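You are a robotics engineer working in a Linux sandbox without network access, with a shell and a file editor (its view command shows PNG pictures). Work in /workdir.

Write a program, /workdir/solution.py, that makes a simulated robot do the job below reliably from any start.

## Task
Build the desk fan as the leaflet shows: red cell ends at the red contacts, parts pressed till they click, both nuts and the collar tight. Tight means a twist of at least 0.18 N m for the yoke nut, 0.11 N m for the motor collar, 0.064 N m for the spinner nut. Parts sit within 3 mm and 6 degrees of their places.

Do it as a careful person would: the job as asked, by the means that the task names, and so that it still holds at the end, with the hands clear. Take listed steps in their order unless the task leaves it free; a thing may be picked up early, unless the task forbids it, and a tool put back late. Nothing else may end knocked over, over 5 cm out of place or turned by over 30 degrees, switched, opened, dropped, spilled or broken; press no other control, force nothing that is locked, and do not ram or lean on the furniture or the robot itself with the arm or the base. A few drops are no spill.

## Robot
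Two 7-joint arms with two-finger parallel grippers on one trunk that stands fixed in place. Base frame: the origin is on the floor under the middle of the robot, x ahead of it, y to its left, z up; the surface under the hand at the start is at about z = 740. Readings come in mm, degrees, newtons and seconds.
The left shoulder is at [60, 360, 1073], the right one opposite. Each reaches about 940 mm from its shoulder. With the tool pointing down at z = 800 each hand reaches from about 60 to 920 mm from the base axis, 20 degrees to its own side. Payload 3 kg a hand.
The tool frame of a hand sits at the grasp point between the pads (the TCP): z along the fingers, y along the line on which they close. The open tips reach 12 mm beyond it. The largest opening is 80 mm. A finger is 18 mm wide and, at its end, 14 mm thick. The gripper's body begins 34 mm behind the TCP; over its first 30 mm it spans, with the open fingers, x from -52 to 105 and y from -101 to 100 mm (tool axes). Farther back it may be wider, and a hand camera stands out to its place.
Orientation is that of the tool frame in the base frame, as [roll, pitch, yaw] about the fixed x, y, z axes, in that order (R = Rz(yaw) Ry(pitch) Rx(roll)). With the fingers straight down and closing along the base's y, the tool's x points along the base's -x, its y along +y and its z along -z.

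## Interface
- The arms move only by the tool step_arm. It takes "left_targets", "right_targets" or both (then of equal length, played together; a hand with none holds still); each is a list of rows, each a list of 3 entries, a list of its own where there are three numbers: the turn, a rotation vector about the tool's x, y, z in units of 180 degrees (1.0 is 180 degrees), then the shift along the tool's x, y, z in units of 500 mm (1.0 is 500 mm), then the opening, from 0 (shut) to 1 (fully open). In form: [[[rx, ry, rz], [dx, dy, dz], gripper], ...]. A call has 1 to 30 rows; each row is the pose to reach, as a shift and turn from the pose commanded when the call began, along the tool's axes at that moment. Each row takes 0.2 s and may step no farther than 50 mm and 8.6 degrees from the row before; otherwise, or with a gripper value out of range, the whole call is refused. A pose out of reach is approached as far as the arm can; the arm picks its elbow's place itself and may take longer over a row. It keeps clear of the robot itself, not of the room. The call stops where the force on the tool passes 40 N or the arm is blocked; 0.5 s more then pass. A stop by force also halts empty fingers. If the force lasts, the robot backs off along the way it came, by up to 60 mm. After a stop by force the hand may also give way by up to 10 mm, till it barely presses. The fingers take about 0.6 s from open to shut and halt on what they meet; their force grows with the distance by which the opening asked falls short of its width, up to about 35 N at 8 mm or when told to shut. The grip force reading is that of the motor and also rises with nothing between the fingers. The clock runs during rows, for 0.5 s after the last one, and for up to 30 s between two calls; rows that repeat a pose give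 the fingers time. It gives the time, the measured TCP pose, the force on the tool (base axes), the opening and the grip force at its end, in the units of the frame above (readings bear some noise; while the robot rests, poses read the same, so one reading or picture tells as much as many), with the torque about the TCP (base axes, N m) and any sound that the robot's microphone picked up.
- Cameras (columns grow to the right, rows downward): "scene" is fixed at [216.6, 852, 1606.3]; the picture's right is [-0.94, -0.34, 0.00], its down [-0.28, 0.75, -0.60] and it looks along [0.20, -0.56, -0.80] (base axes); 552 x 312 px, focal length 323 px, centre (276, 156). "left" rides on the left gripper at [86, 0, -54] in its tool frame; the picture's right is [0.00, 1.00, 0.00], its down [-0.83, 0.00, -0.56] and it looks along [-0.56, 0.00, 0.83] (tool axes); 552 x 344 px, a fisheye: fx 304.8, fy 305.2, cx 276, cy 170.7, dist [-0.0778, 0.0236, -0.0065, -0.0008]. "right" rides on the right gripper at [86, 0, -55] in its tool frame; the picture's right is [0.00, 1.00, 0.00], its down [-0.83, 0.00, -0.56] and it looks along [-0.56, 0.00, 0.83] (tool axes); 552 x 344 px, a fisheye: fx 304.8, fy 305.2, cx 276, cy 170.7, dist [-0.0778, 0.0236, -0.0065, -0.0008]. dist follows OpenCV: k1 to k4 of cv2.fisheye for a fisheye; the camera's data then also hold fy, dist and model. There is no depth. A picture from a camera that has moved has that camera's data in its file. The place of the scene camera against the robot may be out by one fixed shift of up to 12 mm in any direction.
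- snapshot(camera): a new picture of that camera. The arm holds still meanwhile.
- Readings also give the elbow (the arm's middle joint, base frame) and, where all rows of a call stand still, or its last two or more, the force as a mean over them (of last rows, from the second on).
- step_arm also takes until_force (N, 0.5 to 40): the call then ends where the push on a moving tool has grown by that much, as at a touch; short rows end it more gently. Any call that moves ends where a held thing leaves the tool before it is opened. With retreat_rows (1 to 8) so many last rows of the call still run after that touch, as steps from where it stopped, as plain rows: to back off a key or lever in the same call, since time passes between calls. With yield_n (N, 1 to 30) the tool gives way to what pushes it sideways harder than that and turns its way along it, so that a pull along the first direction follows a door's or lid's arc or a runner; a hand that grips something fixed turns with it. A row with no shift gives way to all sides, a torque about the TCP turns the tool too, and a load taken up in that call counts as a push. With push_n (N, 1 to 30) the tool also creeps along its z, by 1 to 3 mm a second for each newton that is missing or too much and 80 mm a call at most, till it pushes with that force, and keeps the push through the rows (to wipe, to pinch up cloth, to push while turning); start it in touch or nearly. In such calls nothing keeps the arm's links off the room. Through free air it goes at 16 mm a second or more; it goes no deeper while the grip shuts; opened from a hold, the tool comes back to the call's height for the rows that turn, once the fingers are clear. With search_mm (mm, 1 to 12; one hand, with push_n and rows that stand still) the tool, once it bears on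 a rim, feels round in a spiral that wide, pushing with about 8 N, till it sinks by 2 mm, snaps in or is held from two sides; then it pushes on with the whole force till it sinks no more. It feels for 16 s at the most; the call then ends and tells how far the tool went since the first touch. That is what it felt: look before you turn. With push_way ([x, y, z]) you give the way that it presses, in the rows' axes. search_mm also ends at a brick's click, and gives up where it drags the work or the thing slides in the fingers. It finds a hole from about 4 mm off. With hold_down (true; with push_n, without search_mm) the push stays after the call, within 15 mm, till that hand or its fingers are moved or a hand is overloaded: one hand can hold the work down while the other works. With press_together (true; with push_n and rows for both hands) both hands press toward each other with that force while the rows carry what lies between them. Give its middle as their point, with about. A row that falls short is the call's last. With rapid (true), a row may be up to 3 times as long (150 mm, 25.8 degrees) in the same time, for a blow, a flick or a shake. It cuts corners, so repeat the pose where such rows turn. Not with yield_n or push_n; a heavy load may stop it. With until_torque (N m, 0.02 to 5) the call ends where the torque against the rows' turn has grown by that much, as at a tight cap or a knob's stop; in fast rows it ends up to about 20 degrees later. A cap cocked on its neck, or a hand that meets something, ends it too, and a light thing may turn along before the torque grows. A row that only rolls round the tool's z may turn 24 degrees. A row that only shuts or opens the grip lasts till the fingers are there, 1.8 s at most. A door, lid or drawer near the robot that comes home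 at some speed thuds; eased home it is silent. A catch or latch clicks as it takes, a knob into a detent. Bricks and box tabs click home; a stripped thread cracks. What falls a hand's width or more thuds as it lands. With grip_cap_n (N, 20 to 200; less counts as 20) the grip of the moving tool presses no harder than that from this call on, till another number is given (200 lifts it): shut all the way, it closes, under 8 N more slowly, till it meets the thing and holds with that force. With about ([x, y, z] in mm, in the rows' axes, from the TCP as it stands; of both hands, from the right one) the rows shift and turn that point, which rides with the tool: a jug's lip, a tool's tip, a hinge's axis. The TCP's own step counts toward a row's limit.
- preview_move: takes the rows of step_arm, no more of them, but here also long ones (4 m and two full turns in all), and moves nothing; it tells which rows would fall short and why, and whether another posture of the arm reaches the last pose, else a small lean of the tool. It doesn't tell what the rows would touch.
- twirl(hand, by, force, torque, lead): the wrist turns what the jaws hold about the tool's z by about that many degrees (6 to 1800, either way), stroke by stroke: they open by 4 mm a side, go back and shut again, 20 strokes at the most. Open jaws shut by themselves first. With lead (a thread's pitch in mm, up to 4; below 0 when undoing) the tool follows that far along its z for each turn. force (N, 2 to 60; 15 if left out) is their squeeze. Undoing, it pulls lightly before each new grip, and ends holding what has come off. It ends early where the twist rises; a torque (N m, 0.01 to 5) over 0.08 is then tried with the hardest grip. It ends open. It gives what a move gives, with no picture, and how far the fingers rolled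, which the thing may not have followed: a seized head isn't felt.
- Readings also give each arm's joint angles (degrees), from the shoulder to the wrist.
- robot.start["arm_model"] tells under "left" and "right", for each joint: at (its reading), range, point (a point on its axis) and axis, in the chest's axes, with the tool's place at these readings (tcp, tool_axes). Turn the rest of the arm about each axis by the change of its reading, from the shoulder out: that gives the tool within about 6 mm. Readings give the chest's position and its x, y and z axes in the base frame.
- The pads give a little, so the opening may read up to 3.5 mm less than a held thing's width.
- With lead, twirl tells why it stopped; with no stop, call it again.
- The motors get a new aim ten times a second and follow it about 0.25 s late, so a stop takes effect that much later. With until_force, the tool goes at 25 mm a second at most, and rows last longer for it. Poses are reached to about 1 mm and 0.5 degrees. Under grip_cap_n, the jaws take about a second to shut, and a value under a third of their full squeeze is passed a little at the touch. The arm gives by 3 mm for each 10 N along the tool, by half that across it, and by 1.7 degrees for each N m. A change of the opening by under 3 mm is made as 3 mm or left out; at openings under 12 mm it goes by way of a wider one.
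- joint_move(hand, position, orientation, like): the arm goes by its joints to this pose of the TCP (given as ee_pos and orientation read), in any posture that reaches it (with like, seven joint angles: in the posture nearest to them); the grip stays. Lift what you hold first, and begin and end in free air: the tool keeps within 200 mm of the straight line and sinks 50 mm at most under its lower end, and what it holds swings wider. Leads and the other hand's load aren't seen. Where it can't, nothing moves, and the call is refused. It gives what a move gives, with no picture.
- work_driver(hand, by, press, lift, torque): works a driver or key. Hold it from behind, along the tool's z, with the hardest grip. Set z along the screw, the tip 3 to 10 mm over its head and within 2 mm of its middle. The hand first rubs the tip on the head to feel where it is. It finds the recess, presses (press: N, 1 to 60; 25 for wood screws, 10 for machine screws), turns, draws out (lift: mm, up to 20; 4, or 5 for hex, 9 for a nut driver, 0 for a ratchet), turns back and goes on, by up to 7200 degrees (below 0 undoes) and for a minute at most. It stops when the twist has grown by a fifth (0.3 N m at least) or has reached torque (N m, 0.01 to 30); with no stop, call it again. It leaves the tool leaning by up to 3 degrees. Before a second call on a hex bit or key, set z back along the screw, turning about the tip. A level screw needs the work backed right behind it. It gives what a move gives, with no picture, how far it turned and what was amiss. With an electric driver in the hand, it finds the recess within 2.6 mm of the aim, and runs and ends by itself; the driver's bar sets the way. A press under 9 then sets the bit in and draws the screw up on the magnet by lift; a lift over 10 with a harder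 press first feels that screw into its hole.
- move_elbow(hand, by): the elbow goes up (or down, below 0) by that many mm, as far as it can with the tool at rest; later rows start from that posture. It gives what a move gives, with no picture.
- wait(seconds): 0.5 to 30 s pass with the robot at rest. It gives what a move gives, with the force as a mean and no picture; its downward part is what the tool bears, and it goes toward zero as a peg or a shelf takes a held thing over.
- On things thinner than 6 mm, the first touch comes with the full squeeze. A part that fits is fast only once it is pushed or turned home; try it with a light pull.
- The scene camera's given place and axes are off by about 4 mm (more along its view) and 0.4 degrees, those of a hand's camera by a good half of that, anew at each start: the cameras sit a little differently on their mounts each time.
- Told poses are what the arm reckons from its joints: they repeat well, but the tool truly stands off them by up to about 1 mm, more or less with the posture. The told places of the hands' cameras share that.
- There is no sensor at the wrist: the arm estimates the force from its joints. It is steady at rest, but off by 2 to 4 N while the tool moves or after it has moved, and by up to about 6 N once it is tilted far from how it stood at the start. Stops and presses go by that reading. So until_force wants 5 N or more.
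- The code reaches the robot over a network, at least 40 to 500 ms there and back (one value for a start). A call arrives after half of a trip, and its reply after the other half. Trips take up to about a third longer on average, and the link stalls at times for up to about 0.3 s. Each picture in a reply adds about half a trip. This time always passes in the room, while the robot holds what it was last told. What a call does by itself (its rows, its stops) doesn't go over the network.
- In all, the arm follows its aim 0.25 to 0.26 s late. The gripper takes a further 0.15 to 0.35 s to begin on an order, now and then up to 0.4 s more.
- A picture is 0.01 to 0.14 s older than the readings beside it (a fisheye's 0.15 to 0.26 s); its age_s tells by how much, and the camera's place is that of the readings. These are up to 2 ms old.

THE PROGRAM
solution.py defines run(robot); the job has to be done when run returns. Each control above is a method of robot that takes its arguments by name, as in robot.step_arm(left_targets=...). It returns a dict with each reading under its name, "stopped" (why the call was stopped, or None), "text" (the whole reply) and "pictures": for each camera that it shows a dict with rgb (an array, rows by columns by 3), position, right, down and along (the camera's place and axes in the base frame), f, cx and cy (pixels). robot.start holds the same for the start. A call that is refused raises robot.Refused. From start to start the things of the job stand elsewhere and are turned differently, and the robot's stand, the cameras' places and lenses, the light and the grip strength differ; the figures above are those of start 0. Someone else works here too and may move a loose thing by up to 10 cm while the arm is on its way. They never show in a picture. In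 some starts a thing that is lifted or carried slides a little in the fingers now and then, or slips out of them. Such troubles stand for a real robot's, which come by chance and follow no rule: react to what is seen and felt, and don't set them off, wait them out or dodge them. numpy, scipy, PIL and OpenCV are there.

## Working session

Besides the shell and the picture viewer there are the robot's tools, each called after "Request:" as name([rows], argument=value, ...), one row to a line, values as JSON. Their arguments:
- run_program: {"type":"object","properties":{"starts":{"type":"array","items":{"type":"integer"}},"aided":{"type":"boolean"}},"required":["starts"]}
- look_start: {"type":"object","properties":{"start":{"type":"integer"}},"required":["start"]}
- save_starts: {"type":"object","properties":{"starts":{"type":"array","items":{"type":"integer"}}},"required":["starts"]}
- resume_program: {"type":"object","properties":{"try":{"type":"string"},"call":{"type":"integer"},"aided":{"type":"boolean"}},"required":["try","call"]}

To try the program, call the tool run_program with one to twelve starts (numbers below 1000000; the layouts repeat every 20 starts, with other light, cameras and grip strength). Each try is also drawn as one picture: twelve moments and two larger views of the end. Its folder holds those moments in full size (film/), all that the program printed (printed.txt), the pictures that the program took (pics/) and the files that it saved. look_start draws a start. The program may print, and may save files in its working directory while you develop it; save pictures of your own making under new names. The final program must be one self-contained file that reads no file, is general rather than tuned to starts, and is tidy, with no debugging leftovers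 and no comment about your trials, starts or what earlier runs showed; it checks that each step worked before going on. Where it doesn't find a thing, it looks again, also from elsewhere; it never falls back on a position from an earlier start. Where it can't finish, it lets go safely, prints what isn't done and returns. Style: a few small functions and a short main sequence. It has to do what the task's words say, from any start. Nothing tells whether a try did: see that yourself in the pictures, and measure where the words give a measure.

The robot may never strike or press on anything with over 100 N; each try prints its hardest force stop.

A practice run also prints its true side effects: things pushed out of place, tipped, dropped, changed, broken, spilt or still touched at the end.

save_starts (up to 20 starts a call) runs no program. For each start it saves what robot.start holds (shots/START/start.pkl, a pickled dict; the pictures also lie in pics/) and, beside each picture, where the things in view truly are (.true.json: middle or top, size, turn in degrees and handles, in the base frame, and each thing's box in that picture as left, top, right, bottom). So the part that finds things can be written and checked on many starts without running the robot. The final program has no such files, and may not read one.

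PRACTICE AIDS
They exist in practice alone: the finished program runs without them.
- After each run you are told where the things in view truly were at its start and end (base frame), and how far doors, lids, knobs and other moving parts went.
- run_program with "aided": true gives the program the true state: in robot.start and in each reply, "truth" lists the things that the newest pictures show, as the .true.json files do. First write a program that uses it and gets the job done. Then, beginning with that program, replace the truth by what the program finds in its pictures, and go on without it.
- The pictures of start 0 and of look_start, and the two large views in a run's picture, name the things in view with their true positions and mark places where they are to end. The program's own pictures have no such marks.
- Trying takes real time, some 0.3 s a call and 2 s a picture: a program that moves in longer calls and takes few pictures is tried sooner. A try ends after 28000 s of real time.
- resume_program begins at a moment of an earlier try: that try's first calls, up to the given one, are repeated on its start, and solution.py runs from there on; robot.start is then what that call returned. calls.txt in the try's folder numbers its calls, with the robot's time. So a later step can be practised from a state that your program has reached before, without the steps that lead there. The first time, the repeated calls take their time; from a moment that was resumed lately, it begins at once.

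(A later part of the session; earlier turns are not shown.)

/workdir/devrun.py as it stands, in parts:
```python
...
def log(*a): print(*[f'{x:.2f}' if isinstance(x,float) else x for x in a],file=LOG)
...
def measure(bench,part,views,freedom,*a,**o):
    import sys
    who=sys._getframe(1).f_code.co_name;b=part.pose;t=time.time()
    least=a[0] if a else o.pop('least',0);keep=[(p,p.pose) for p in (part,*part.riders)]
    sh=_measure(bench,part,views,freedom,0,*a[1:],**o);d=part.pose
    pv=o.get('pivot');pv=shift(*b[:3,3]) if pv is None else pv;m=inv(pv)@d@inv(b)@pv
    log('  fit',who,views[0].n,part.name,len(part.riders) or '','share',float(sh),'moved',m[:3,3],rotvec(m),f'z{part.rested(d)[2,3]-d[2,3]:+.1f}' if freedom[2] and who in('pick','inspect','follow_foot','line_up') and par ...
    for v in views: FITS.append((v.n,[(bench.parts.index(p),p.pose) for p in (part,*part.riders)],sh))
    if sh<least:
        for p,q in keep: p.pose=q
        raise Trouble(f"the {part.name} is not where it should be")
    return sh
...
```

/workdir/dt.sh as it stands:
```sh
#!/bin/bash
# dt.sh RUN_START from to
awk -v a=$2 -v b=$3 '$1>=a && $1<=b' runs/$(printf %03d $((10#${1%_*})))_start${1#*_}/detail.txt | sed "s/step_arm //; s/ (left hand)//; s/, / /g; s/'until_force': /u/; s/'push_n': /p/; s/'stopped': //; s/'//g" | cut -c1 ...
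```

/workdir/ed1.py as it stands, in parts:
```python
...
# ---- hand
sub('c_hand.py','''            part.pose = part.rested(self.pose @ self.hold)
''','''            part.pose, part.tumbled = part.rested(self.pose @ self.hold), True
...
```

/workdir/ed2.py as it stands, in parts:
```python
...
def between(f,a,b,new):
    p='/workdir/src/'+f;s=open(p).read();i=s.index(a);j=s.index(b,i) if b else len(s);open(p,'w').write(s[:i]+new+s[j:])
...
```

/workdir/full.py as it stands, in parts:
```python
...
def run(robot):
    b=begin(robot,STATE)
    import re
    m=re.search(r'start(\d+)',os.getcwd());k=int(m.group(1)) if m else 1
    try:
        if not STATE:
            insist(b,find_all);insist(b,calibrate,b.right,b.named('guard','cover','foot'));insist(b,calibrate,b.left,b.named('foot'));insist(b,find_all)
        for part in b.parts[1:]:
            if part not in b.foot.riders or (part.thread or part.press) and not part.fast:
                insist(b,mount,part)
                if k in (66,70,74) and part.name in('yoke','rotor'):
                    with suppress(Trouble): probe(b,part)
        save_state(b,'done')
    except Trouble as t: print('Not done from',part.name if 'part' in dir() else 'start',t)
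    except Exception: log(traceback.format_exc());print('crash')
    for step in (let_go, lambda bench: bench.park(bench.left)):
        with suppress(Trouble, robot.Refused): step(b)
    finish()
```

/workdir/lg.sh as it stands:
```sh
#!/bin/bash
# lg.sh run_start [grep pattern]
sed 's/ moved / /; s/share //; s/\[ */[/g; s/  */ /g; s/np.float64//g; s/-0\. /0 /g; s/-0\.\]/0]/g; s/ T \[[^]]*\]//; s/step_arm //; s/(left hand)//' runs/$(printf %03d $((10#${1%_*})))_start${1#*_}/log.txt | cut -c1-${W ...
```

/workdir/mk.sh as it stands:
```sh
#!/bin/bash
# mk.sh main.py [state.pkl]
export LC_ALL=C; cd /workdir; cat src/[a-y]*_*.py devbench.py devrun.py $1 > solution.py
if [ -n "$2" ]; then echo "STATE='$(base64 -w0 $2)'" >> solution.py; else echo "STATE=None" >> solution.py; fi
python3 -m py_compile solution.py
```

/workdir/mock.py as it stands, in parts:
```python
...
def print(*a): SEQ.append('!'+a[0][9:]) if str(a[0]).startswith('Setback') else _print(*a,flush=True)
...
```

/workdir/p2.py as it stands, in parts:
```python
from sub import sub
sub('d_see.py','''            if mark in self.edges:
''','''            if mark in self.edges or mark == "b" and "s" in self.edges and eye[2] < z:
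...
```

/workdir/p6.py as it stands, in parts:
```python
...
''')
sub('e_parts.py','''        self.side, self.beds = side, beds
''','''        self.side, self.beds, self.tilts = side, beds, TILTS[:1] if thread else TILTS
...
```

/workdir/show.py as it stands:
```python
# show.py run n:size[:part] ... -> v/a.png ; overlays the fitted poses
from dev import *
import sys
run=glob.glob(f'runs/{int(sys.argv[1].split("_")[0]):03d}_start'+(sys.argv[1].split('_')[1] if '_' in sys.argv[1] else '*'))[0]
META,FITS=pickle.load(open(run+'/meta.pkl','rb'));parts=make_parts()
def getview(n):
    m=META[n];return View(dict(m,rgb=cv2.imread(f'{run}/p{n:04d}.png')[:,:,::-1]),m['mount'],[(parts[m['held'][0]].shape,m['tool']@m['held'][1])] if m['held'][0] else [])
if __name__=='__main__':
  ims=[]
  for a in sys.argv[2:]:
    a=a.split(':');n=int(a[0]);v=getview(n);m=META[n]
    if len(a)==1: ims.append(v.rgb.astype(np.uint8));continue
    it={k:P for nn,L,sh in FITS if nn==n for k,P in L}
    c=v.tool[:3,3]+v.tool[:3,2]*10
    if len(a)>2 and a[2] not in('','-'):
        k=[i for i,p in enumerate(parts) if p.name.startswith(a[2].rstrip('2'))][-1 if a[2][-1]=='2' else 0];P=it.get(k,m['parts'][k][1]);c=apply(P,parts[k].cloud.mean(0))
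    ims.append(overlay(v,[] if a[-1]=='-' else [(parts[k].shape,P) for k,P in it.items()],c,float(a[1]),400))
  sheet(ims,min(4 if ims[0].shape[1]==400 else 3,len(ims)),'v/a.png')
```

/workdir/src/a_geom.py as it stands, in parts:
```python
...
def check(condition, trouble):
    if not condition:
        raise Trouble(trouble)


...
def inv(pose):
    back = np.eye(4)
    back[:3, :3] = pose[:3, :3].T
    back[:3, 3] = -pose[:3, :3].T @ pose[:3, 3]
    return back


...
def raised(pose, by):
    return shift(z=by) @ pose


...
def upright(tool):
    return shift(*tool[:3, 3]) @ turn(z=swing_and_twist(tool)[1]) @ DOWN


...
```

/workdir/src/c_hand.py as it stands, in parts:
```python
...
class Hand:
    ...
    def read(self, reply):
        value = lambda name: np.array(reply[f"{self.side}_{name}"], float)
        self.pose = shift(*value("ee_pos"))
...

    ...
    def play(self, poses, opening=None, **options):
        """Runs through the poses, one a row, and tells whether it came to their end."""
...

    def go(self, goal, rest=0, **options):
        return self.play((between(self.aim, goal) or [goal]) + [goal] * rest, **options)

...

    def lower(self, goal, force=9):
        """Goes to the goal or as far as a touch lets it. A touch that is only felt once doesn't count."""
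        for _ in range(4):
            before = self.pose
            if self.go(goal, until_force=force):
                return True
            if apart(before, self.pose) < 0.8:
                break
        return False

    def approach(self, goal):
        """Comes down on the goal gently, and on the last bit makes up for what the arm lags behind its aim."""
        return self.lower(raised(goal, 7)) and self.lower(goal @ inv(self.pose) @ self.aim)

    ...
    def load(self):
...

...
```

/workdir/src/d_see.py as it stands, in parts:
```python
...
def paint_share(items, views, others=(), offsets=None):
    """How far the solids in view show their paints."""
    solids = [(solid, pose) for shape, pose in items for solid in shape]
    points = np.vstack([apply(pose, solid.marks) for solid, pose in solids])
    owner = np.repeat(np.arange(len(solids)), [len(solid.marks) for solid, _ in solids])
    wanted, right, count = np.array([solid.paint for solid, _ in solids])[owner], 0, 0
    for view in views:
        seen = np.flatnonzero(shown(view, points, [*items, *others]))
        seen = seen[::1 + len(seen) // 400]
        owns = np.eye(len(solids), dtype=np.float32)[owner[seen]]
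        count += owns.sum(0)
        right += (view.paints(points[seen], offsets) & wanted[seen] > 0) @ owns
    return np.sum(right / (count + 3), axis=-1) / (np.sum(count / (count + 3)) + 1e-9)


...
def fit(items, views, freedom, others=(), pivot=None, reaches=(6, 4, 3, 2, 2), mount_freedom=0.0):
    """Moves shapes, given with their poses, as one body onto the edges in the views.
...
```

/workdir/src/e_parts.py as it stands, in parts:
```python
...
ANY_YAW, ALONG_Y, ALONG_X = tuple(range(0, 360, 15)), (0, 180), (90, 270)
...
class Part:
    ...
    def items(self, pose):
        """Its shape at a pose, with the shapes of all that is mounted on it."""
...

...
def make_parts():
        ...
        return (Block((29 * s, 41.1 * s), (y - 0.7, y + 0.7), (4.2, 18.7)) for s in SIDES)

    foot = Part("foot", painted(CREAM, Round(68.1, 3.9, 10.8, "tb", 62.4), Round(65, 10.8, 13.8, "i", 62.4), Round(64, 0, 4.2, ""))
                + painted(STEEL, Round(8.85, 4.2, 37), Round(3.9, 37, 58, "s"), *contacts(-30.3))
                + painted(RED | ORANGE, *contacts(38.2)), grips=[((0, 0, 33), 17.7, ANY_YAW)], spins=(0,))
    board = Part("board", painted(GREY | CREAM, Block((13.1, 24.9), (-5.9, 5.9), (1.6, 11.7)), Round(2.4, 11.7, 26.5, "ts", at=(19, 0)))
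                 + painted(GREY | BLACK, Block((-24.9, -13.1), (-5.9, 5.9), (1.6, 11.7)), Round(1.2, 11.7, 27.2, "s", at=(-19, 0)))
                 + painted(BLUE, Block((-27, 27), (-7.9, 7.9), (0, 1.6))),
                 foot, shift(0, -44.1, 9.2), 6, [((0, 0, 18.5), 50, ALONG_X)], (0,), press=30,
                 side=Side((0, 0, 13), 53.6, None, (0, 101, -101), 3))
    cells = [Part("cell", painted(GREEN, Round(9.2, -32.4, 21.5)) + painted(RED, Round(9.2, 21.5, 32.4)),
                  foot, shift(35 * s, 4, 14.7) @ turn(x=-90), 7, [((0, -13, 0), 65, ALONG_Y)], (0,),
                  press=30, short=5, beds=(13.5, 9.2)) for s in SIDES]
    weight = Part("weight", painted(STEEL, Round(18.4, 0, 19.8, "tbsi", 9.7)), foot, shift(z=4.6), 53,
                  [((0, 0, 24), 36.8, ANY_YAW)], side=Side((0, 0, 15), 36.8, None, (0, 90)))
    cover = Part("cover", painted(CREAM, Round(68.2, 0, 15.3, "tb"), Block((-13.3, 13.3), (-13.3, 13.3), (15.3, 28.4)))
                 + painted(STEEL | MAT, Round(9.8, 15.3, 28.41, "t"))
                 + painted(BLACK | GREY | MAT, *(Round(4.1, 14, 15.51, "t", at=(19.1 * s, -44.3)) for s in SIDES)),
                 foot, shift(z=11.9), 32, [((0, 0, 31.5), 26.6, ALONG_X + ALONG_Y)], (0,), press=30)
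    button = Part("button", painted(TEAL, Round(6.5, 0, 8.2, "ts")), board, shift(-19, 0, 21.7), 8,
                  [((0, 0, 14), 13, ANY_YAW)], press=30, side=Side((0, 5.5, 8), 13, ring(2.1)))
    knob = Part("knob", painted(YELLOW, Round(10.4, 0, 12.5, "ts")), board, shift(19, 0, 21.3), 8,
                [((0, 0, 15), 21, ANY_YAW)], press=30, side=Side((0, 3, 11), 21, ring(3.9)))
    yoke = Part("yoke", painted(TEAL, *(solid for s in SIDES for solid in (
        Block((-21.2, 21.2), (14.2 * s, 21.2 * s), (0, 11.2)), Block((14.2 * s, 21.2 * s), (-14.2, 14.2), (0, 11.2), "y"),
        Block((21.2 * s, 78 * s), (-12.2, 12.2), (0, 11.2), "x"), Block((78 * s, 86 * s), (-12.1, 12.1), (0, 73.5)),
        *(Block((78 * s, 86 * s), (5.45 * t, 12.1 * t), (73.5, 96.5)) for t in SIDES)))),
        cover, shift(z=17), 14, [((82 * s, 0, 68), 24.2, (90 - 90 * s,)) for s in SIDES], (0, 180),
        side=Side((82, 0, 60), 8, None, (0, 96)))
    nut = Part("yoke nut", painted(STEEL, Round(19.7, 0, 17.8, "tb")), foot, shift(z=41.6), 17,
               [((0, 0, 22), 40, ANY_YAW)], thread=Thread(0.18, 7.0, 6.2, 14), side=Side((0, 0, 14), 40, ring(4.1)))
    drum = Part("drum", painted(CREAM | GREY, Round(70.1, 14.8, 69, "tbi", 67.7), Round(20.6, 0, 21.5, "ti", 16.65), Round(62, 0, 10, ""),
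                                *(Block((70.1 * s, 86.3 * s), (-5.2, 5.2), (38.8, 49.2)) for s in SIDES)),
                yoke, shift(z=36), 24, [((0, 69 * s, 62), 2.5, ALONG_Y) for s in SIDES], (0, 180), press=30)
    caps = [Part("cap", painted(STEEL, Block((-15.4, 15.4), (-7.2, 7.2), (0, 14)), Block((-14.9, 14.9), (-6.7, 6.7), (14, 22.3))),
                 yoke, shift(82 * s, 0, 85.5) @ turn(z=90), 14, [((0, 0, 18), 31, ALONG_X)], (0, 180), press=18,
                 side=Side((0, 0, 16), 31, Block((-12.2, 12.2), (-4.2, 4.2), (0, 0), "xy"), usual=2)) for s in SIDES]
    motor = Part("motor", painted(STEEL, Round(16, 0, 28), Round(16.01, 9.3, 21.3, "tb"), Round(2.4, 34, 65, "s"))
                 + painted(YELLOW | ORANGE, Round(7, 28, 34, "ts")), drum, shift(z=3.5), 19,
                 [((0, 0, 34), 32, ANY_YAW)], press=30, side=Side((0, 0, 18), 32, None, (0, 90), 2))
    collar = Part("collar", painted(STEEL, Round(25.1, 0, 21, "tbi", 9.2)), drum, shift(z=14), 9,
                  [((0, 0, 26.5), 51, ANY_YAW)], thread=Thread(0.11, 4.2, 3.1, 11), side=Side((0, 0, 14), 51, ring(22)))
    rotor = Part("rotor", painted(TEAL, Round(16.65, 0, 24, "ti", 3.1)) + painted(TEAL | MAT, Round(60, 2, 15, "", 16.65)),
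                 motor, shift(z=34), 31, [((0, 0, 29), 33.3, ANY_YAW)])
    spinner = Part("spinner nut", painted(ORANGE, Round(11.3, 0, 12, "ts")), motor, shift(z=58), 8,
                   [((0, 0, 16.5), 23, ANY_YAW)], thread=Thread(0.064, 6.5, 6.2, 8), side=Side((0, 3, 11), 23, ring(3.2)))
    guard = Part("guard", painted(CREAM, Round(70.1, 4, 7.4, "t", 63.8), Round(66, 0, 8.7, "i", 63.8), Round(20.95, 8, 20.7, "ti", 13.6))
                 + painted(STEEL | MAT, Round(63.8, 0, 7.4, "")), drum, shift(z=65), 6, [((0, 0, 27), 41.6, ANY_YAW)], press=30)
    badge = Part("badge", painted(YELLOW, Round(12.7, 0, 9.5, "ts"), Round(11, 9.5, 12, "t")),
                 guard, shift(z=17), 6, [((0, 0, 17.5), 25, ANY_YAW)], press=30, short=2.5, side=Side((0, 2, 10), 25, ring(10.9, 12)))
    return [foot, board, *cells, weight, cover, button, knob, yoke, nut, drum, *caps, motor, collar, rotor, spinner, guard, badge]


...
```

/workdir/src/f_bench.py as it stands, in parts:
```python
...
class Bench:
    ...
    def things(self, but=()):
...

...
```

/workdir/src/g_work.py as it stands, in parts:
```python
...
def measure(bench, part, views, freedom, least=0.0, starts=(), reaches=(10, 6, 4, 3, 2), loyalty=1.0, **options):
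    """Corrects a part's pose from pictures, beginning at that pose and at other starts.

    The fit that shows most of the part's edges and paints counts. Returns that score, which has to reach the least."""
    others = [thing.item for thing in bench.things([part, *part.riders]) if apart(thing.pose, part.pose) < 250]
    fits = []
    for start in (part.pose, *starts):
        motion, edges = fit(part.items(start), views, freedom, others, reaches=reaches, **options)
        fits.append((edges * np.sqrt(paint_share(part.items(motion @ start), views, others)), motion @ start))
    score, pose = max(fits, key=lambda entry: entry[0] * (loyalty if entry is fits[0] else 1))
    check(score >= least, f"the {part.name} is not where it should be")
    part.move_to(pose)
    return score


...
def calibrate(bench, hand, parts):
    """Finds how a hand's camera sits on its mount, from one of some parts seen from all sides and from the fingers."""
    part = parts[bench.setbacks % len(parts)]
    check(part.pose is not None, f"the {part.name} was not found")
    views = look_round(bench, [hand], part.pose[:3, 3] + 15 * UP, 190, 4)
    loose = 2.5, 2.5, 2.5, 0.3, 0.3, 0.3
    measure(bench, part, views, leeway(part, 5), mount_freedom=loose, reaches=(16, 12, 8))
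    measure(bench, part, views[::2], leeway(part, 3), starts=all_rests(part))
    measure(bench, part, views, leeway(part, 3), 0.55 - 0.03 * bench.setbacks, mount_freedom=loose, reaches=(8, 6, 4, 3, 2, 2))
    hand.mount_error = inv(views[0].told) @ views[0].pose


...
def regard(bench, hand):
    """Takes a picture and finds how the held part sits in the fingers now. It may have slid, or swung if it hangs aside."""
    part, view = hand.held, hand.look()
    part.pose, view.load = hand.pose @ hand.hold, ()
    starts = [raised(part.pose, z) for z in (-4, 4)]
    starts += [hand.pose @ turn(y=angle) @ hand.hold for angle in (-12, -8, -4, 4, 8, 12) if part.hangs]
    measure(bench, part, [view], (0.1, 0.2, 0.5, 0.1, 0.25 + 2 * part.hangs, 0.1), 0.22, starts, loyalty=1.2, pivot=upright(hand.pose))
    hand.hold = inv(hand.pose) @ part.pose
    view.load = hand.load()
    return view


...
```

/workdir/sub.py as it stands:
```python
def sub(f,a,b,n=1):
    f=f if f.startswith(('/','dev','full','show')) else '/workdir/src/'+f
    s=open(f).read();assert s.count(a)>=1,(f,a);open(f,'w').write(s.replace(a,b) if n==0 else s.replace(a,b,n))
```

```bash
cd /workdir; for d in runs/038_*; do s=${d##*start}; ./lg.sh 38_$s "fit regard" | awk -v s=$s '{gsub(/\[|\]/," "); if ($8>1.6||$8<-1.6) print s,$3,$4,$5,$8,$10}' ; done | head -30; grep -l "force on the tool passed\|40 N" runs/03[2-5]*/log.txt; for d in runs/032_*; do s=${d##*start}; n=$(./lg.sh 32_$s "fit pick [0-9]+ cover" | head -1 | awk '{print $3}'); [ -n "$n" ] && ./dt.sh 32_$s $((n+2)) $((n+4)) | cut -c1-150; done; python3 show.py 38_74 241:70:cover:- 243:70:cover:- 260:70:cover:- 243:70:cover
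```

```text
66 116 board 0.54 2.6 0
69 390 button 0.02 -3.8 0
69 442 button 0.02 -4. 0.
69 548 button 0.05 -4. 0
69 658 button 0.05 -3.8 0
71 335 cover 0.55 3.3 -0.1
runs/035_start53/log.txt
297 697.3 l 1 {u9} [291.9 345.2 772.7] [-179.9 -29.9 -175.9] F [1.7 0.5 0.6] T [0.2 0.2 0.13] w 36.8 0.1 {row 1: touch}
298 698.4 l 1 {u9} [294.1 344.0 772.7] [179.7 -30.5 -175.2] F [-0.8 0.7 2.6] T [0.16 0.2 0.12] w 36.8 0.1 
231 450.9 l 1 {u9} [391.2 506.5 770.5] [-180.0 0.0 175.9] F [-0.9 -0.4 0.1] T [-0.03 0.19 0.24] w 36.7 0.0 
233 452.4 l 1  [391.3 506.5 770.6] [-180.0 0.0 175.9] F [-1.1 -0.4 1.5] T [-0.1 0.26 0.21] w 27.0 41.9 
```

View /workdir/v/a.png

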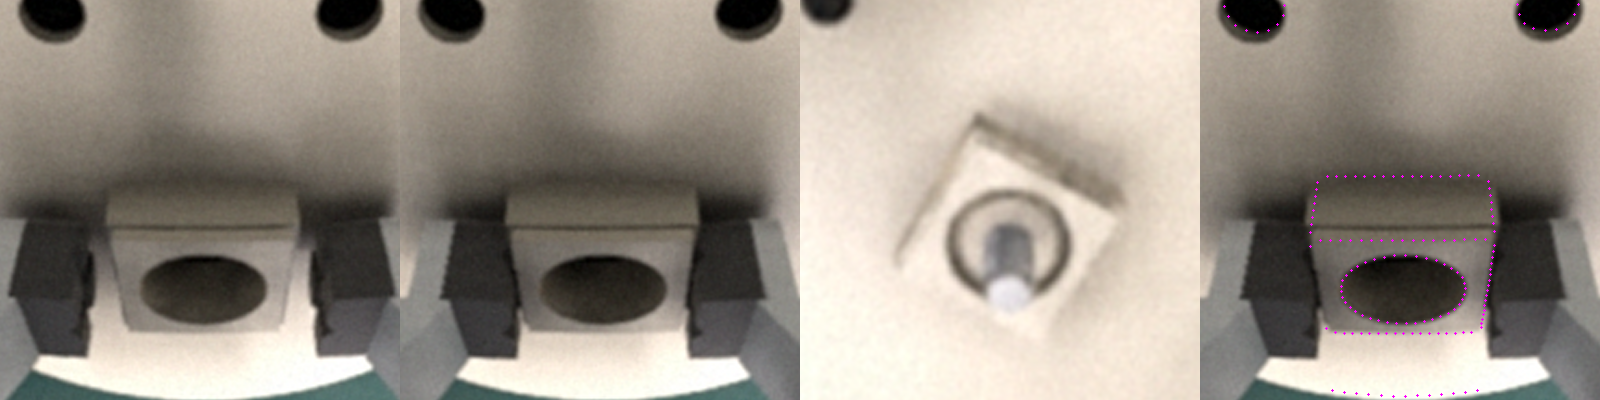

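```bash
cd /workdir; grep -n "passed\|40 N" runs/035_start53/log.txt | head -3; grep -h "F \[[^]]* [2-9][0-9]\.[0-9]\]" runs/035_start53/detail.txt | head -5 | cut -c1-220; for s in 66 67 68 69 70 71 72 74; do echo $s $(awk '$3=="step_arm" && /w 27\.[0-9] [0-9][0-9]/ {for(i=1;i<=NF;i++) if($i=="w"){print $(i+2); exit}}' runs/038_start$s/detail.txt); done; ./dt.sh 38_71 329 341;  ./dt.sh 38_66 464 470
```

```text
25:   # 236 step_arm {'stopped': 'row 1 (left hand): the force on the tool passed its limit at 40 N (the readings are from after the stop)'}
218 425.5 step_arm l 5 {'push_n': 25} [595.0, 272.5, 769.5] [179.8, 0.2, 110.7] F [-7.4, 3.3, 23.3] T [-0.07, 0.12, 0.2] w 36.4 41.9 
219 427.1 step_arm l 5 {'push_n': 30} [595.2, 272.2, 767.8] [179.8, 0.3, 110.8] F [-6.8, 2.2, 27.5] T [-0.1, 0.24, 0.23] w 36.5 41.8 
253 478.5 step_arm l 5 {'push_n': 25} [596.3, 272.5, 783.0] [180.0, 0.2, 171.2] F [-11.3, 3.0, 25.3] T [-0.12, 0.22, 0.13] w 27.0 41.5 {'heard': 'snap'}
66 36.8
67 43.6
68 43.2
69 36.0
70 36.8
71 42.9
72 28.9
74 30.8
329 678.9 l 1 {u9} [308.1 366.0 774.5] [-179.8 -29.9 170.3] F [-0.9 2.3 1.5] T [-0.34 -0.16 0.17] w 36.9 0.0 
331 680.6 l 1  [308.2 366.2 774.4] [-179.8 -29.9 170.3] F [-1.0 2.2 1.2] T [-0.37 -0.13 0.14] w 27.0 42.8 
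333 682.0 l 1  [308.1 366.4 804.7] [-179.7 -29.9 170.3] F [-1.3 1.7 0.1] T [-0.2 -0.33 0.04] w 27.0 42.8 
334 685.4 l 13  [416.4 151.2 883.2] [-179.8 -30.0 103.5] F [-2.2 0.7 1.0] T [-0.2 -0.42 -0.2] w 26.7 42.8 
336 687.6 l 5  [416.8 151.8 836.2] [-179.8 -30.0 103.6] F [-1.1 0.0 2.1] T [-0.05 -0.28 0.02] w 26.7 42.8 
338 689.0 l 1  [416.8 151.8 836.4] [-179.8 -30.0 103.6] F [-1.2 0.0 2.1] T [-0.06 -0.28 0.01] w 26.7 42.6 
339 690.1 l 1  [416.8 151.9 881.3] [-179.8 -30.0 103.7] F [-1.4 -1.6 1.4] T [0.24 -0.32 -0.02] w 26.7 43.5 
340 693.2 l 13  [309.5 368.5 804.1] [-180.0 -30.0 170.4] F [-1.4 1.4 0.5] T [-0.15 -0.11 0.12] w 0.0 33.1 {row 12: the held thing left the tool}
341 694.2 l 1  [309.2 368.5 804.1] [180.0 -29.9 170.5] F [-1.3 1.2 0.4] T [-0.12 -0.08 0.09] w 0.0 34.0 
464 903.2 l 1 {u9} [292.5 341.7 774.4] [180.0 -30.2 -175.6] F [-1.3 0.4 -1.7] T [0.15 -0.1 0.0] w 37.2 0.0 
466 905.0 l 1  [292.6 341.8 774.5] [180.0 -30.2 -175.6] F [-1.0 0.3 -1.8] T [0.13 -0.06 0.01] w 27.1 37.1 
468 905.9 l 1  [293.2 341.8 804.2] [180.0 -30.2 -175.6] F [0.2 0.3 -3.0] T [0.06 0.08 -0.02] w 27.1 37.2 
469 907.6 l 16  [348.9 316.4 884.0] [177.1 -21.9 -154.1] F [0.4 -1.2 -2.3] T [0.19 0.11 -0.11] w 0.0 28.0 {row 5: the held thing left the tool}
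470 908.4 l 1  [349.1 316.4 883.9] [177.2 -21.9 -154.2] F [0.2 -0.9 -2.5] T [0.17 0.1 -0.09] w 0.0 28.3 
```

```bash
cd /workdir; ./dt.sh 35_53 234 238; ./lg.sh 38_70 "pick [a-z]|state|!!" | head -12; python3 - <<'EOF'
import pickle,glob
for d in sorted(glob.glob('/workdir/runs/03[278]_*')):
    try: M,F=pickle.load(open(d+'/meta.pkl','rb'))
    except Exception: continue
    s={(t['name'],tuple(t['centre'])) for m in M.values() for t in m['truth'] if 'cradle' in t['name'] or abs(t['centre'][1])>800}
    if s: print(d[-11:],s)
EOF
```

```text
235 456.3 l 2 {u9} [390.4 506.1 777.3] [180.0 0.1 175.8] F [0.3 -0.8 -1.2] T [-0.02 0.25 0.12] w 36.7 0.1 
236 457.6 l 1 {u9} [391.1 507.1 770.7] [180.0 0.1 176.3] F [-0.5 -1.3 0.0] T [0.06 -0.03 0.06] w 36.7 0.2 {row 1: the force on the tool passed its limit at 40 N (the read
237 458.4 l 1 {u9} [391.1 507.1 770.8] [180.0 0.2 176.3] F [-0.3 -0.7 0.1] T [0.0 -0.04 0.06] w 36.7 0.0 
!! Setback: the foot is not where it should be
== state before board call 117 t 300.70
 pick foot left tilt 0 0 stage 0 [682. 566.]
 pick board left tilt 45 -32 stage 1 [418. 134.]
 pick board left tilt 15 15 stage 0 home
== state before cell call 191 t 475.50
 pick cell left tilt 30 30 stage 0 [490. 134.]
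 pick cell left tilt 0 0 stage 0 home
== state before cell call 248 t 589.10
 pick cell left tilt 30 30 stage 0 [490. 134.]
 pick cell left tilt 0 0 stage 0 home
== state before weight call 305 t 700.80
```

View /workdir/runs/038_start70/film.png

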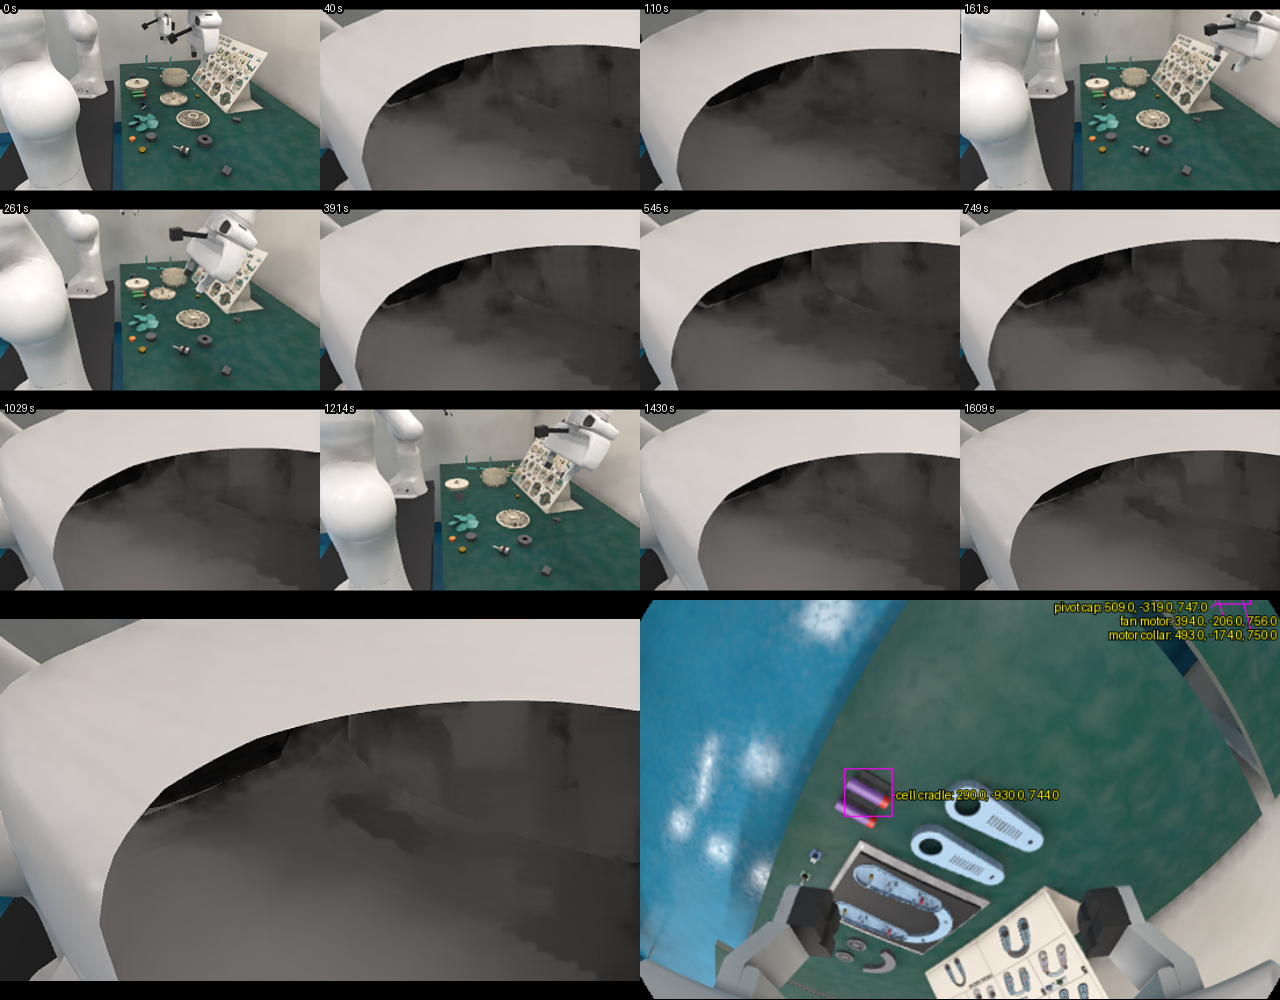

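```bash
cd /workdir; grep -n -A14 "^def regard" old/src_ctx6/g_work.py | grep measure; for d in runs/032_*; do ./lg.sh 32_${d##*start} "fit regard" | awk '{print $4,($5~/^0/?$5:$6)}'; done | sort | awk '{a[$1]=a[$1]" "$2} END{for(k in a) print k,a[k]}' | cut -c1-150; cat > sc.py <<'EOF'
# sc.py RUN : lowest scores per caller and part
import sys,glob,re,collections
D=collections.defaultdict(list)
for f in sorted(glob.glob(f'runs/{int(sys.argv[1]):03d}_*/log.txt')):
    for l in open(f):
        m=re.match(r'\s+fit (\w+) (\d+) ([a-z ]+?) (\d*) ?share ([\d.]+)',l)
        if m: D[m[1],m[3].strip()].append((float(m[5]),f.split('start')[1].split('/')[0]+':'+m[2]))
lim=float(sys.argv[2]) if sys.argv[2:] else .4
for k,v in sorted(D.items()):
    v.sort()
    if v[0][0]<lim: print(k,len(v),'med',v[len(v)//2][0],' '.join(f'{a}@{b}' for a,b in v[:4] if a<lim))
EOF
python3 sc.py 38 .45
```

```text
('calibrate', 'foot') 27 med 0.79 0.07@70:41 0.07@70:41 0.11@70:41
('inspect', 'button') 74 med 0.65 0.33@67:503 0.33@67:503
('line_up', 'foot') 55 med 0.63 0.0@66:251 0.0@66:307 0.0@66:361 0.0@66:415
('pick', 'board') 51 med 0.58 0.4@74:109 0.43@70:173
('pick', 'button') 111 med 0.38 0.0@67:300 0.0@67:352 0.0@67:404 0.0@67:460
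('pick', 'cover') 79 med 0.67 0.14@71:433
('regard', 'board') 16 med 0.54 0.42@70:176 0.43@70:178 0.43@72:124 0.43@74:112
('regard', 'button') 35 med 0.0 0.0@67:303 0.0@67:355 0.0@67:407 0.0@67:463
('regard', 'weight') 16 med 0.5 0.44@68:222 0.44@74:216 0.44@74:218
```

```bash
cd /workdir; cat > p7.py <<'EOF'
from sub import sub
sub('d_see.py','''    return np.sum(right / (count + 3), axis=-1) / (np.sum(count / (count + 3)) + 1e-9)''','''    return (np.sum(right / (count + 3), axis=-1) + 0.01) / (np.sum(count / (count + 3)) + 0.02)''')
sub('g_work.py','''    The fit that shows most of the part's edges and paints counts. Returns that score, which has to reach the least."""''',
'''    The fit that shows most of the part's edges and paints counts. Returns that score, which has to reach the least.
    The paint of a held part is left out, as it lies in the hand's shadow."""''')
sub('g_work.py','''        fits.append((edges * np.sqrt(paint_share(part.items(motion @ start), views, others)), motion @ start))
''','''        paint = paint_share(part.items(motion @ start), views, others) if part in bench.things() else 1
        fits.append((edges * np.sqrt(paint), motion @ start))
''')
sub('c_hand.py','''    def go(self, goal, rest=0, **options):
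        return self.play((between(self.aim, goal) or [goal]) + [goal] * rest, **options)''','''    def go(self, goal, rest=0, step=45, **options):
        return self.play((between(self.aim, goal, step) or [goal]) + [goal] * rest, **options)''')
sub('c_hand.py','''    def lower(self, goal, force=9):''','''    def lower(self, goal, force=9, step=45):''')
sub('c_hand.py','''self.go(goal, until_force=force)''','''self.go(goal, step=step, until_force=force)''')
sub('c_hand.py','''self.lower(raised(goal, 7)) and self.lower(goal @ inv(self.pose) @ self.aim)''','''self.lower(raised(goal, 7)) and self.lower(goal @ inv(self.pose) @ self.aim, step=1.5)''')
sub('e_parts.py','[((0, 0, 31.5), 26.6,','[((0, 0, 30.2), 26.6,')
sub('e_parts.py','[((0, 0, 18.5), 50,','[((0, 0, 18), 50,')
sub('e_parts.py','[((0, 0, 24), 36.8,','[((0, 0, 22), 36.8,')
sub('e_parts.py','[((0, 0, 15), 21,','[((0, 0, 14.5), 21,')
sub('e_parts.py','[((0, 0, 22), 40,','[((0, 0, 21), 40,')
sub('e_parts.py','[((0, 0, 26.5), 51,','[((0, 0, 25.5), 51,')
sub('e_parts.py','[((0, 0, 17.5), 25, ANY_YAW)], press=30, short=2.5','[((0, 0, 15.5), 25, ANY_YAW)], press=30, short=4')
EOF
python3 p7.py; cat > t11.py <<'EOF'
import sys;sys.argv=['x','38_74']
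exec(open('/workdir/show.py').read().split("if __name__")[0])
for run,ns in (('038_start74',(276,)),('038_start67',(303,355)),('038_start69',(390,442)),('038_start68',None),('038_start72',None)):
    run='runs/'+run;META,FITS=pickle.load(open(run+'/meta.pkl','rb'));k=[i for i,p in enumerate(parts) if p.name=='button'][0]
    ns=ns or [n for n,m in META.items() if m['held'][0]==k][:2]
    for n in ns:
        v=getview(n);v.load=();m=META[n];P=m['tool']@m['held'][1];out=[]
        for dz in (0,-4,4):
            mo,e=fit([(parts[k].shape,raised(P,dz))],[v],(.1,.2,.5,.1,.25,.1),pivot=upright(m['tool']),reaches=(10,6,4,3,2));out.append((round(e,2),((mo@raised(P,dz)-P)[:3,3]).round(1)))
        print(run[-2:],n,*[f'{a} {b}' for a,b in out])
EOF
python3 t11.py
```

```text
74 276 0.23 [ 0. -0.  1.] 0.23 [ 0.  0. -4.] 0.46 [-0.  -0.   3.9]
67 303 0.68 [ 0.   0.  -0.2] 0.14 [-0. -0. -4.] 0.19 [-0.  -0.   3.9]
67 355 0.79 [ 0.  -0.   0.1] 0.1 [-0. -0. -4.] 0.13 [-0.   0.   3.9]
69 390 0.75 [0.  0.  0.1] 0.25 [ 0.  0. -4.] 0.15 [-0.  -0.   3.8]
69 442 0.66 [-0.   0.  -0.2] 0.21 [-0.  -0.  -4.1] 0.1 [-0.  0.  4.]
68 282 0.71 [ 0.  -0.   0.5] 0.15 [ 0.  0. -4.] 0.36 [-0.   0.   3.4]
68 335 0.65 [-0.  -0.   0.2] 0.16 [ 0.  0. -4.] 0.52 [0.  0.  3.8]
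72 368 0.56 [-0. -0.  0.] 0.2 [-0.  0. -4.] 0.48 [0.  0.  4.6]
72 420 0.59 [-0.  -0.   0.2] 0.2 [ 0.  0. -4.] 0.41 [ 0.  -0.   4.3]
```

```bash
cd /workdir; cat > p8.py <<'EOF'
from sub import sub
sub('g_work.py','check(score >= least, f','check(score >= least * 0.9 ** bench.setbacks, f')
sub('g_work.py','0.55 - 0.03 * bench.setbacks,','0.55,')
sub('g_work.py','0.1), 0.22, starts, loyalty=1.2,','0.1), 0.15, starts, loyalty=1.3,')
EOF
python3 p8.py; sed -i 's/if sh<least:/if sh<least*.9**bench.setbacks:/' devrun.py; sed -i 's/k in (66,70,74)/k in (73,77,81)/' full.py; (timeout 200 python3 mock.py 13 16 > v/m0.txt & timeout 200 python3 mock.py 17 18 > v/m1.txt; wait); cat v/m0.txt v/m1.txt | cut -c1-400; ./mk.sh full.py
```

```text
13 r540 t1387 sw7 cpu39 board:l45/-32>l0 cell:l15 cell:l15 yoke nut:l0>w26(11s) cap:l-30/48>l0 motor:l-15/51>l0 collar:l0>w70 spinner nut:l0>w70 badge:l-30
16 r451 t1409 sw12 cpu38 board:l15 cover:l15 button:l30 yoke nut:l0>w26(10s) cap:l-30/48>l0 cap:l45/-33>l15 motor:r-30/54>l0 collar:l0>w70 spinner nut:l0>w70 badge:l-15
17 r572 t1483 sw7 cpu48 board:l0>l-30/47>l0 cell:l15 weight:l15 cover:l15 yoke nut:l-15>l0>w26(13s) cap:r-30/48>l0 cap:r45/-33>l0 motor:l-30/54>l0 collar:l0>w70 spinner nut:l0>w70
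18 r465 t1567 sw14 cpu46 board:l15>r45/-32>l0 cell:l30>l0 cell:l45>l0 cover:l15 yoke nut:l0>w26(11s) cap:l45/-33>l0 cap:l-15/51>l0 motor:r45/-33>l0 collar:l0>w70 spinner nut:l0>w70
```

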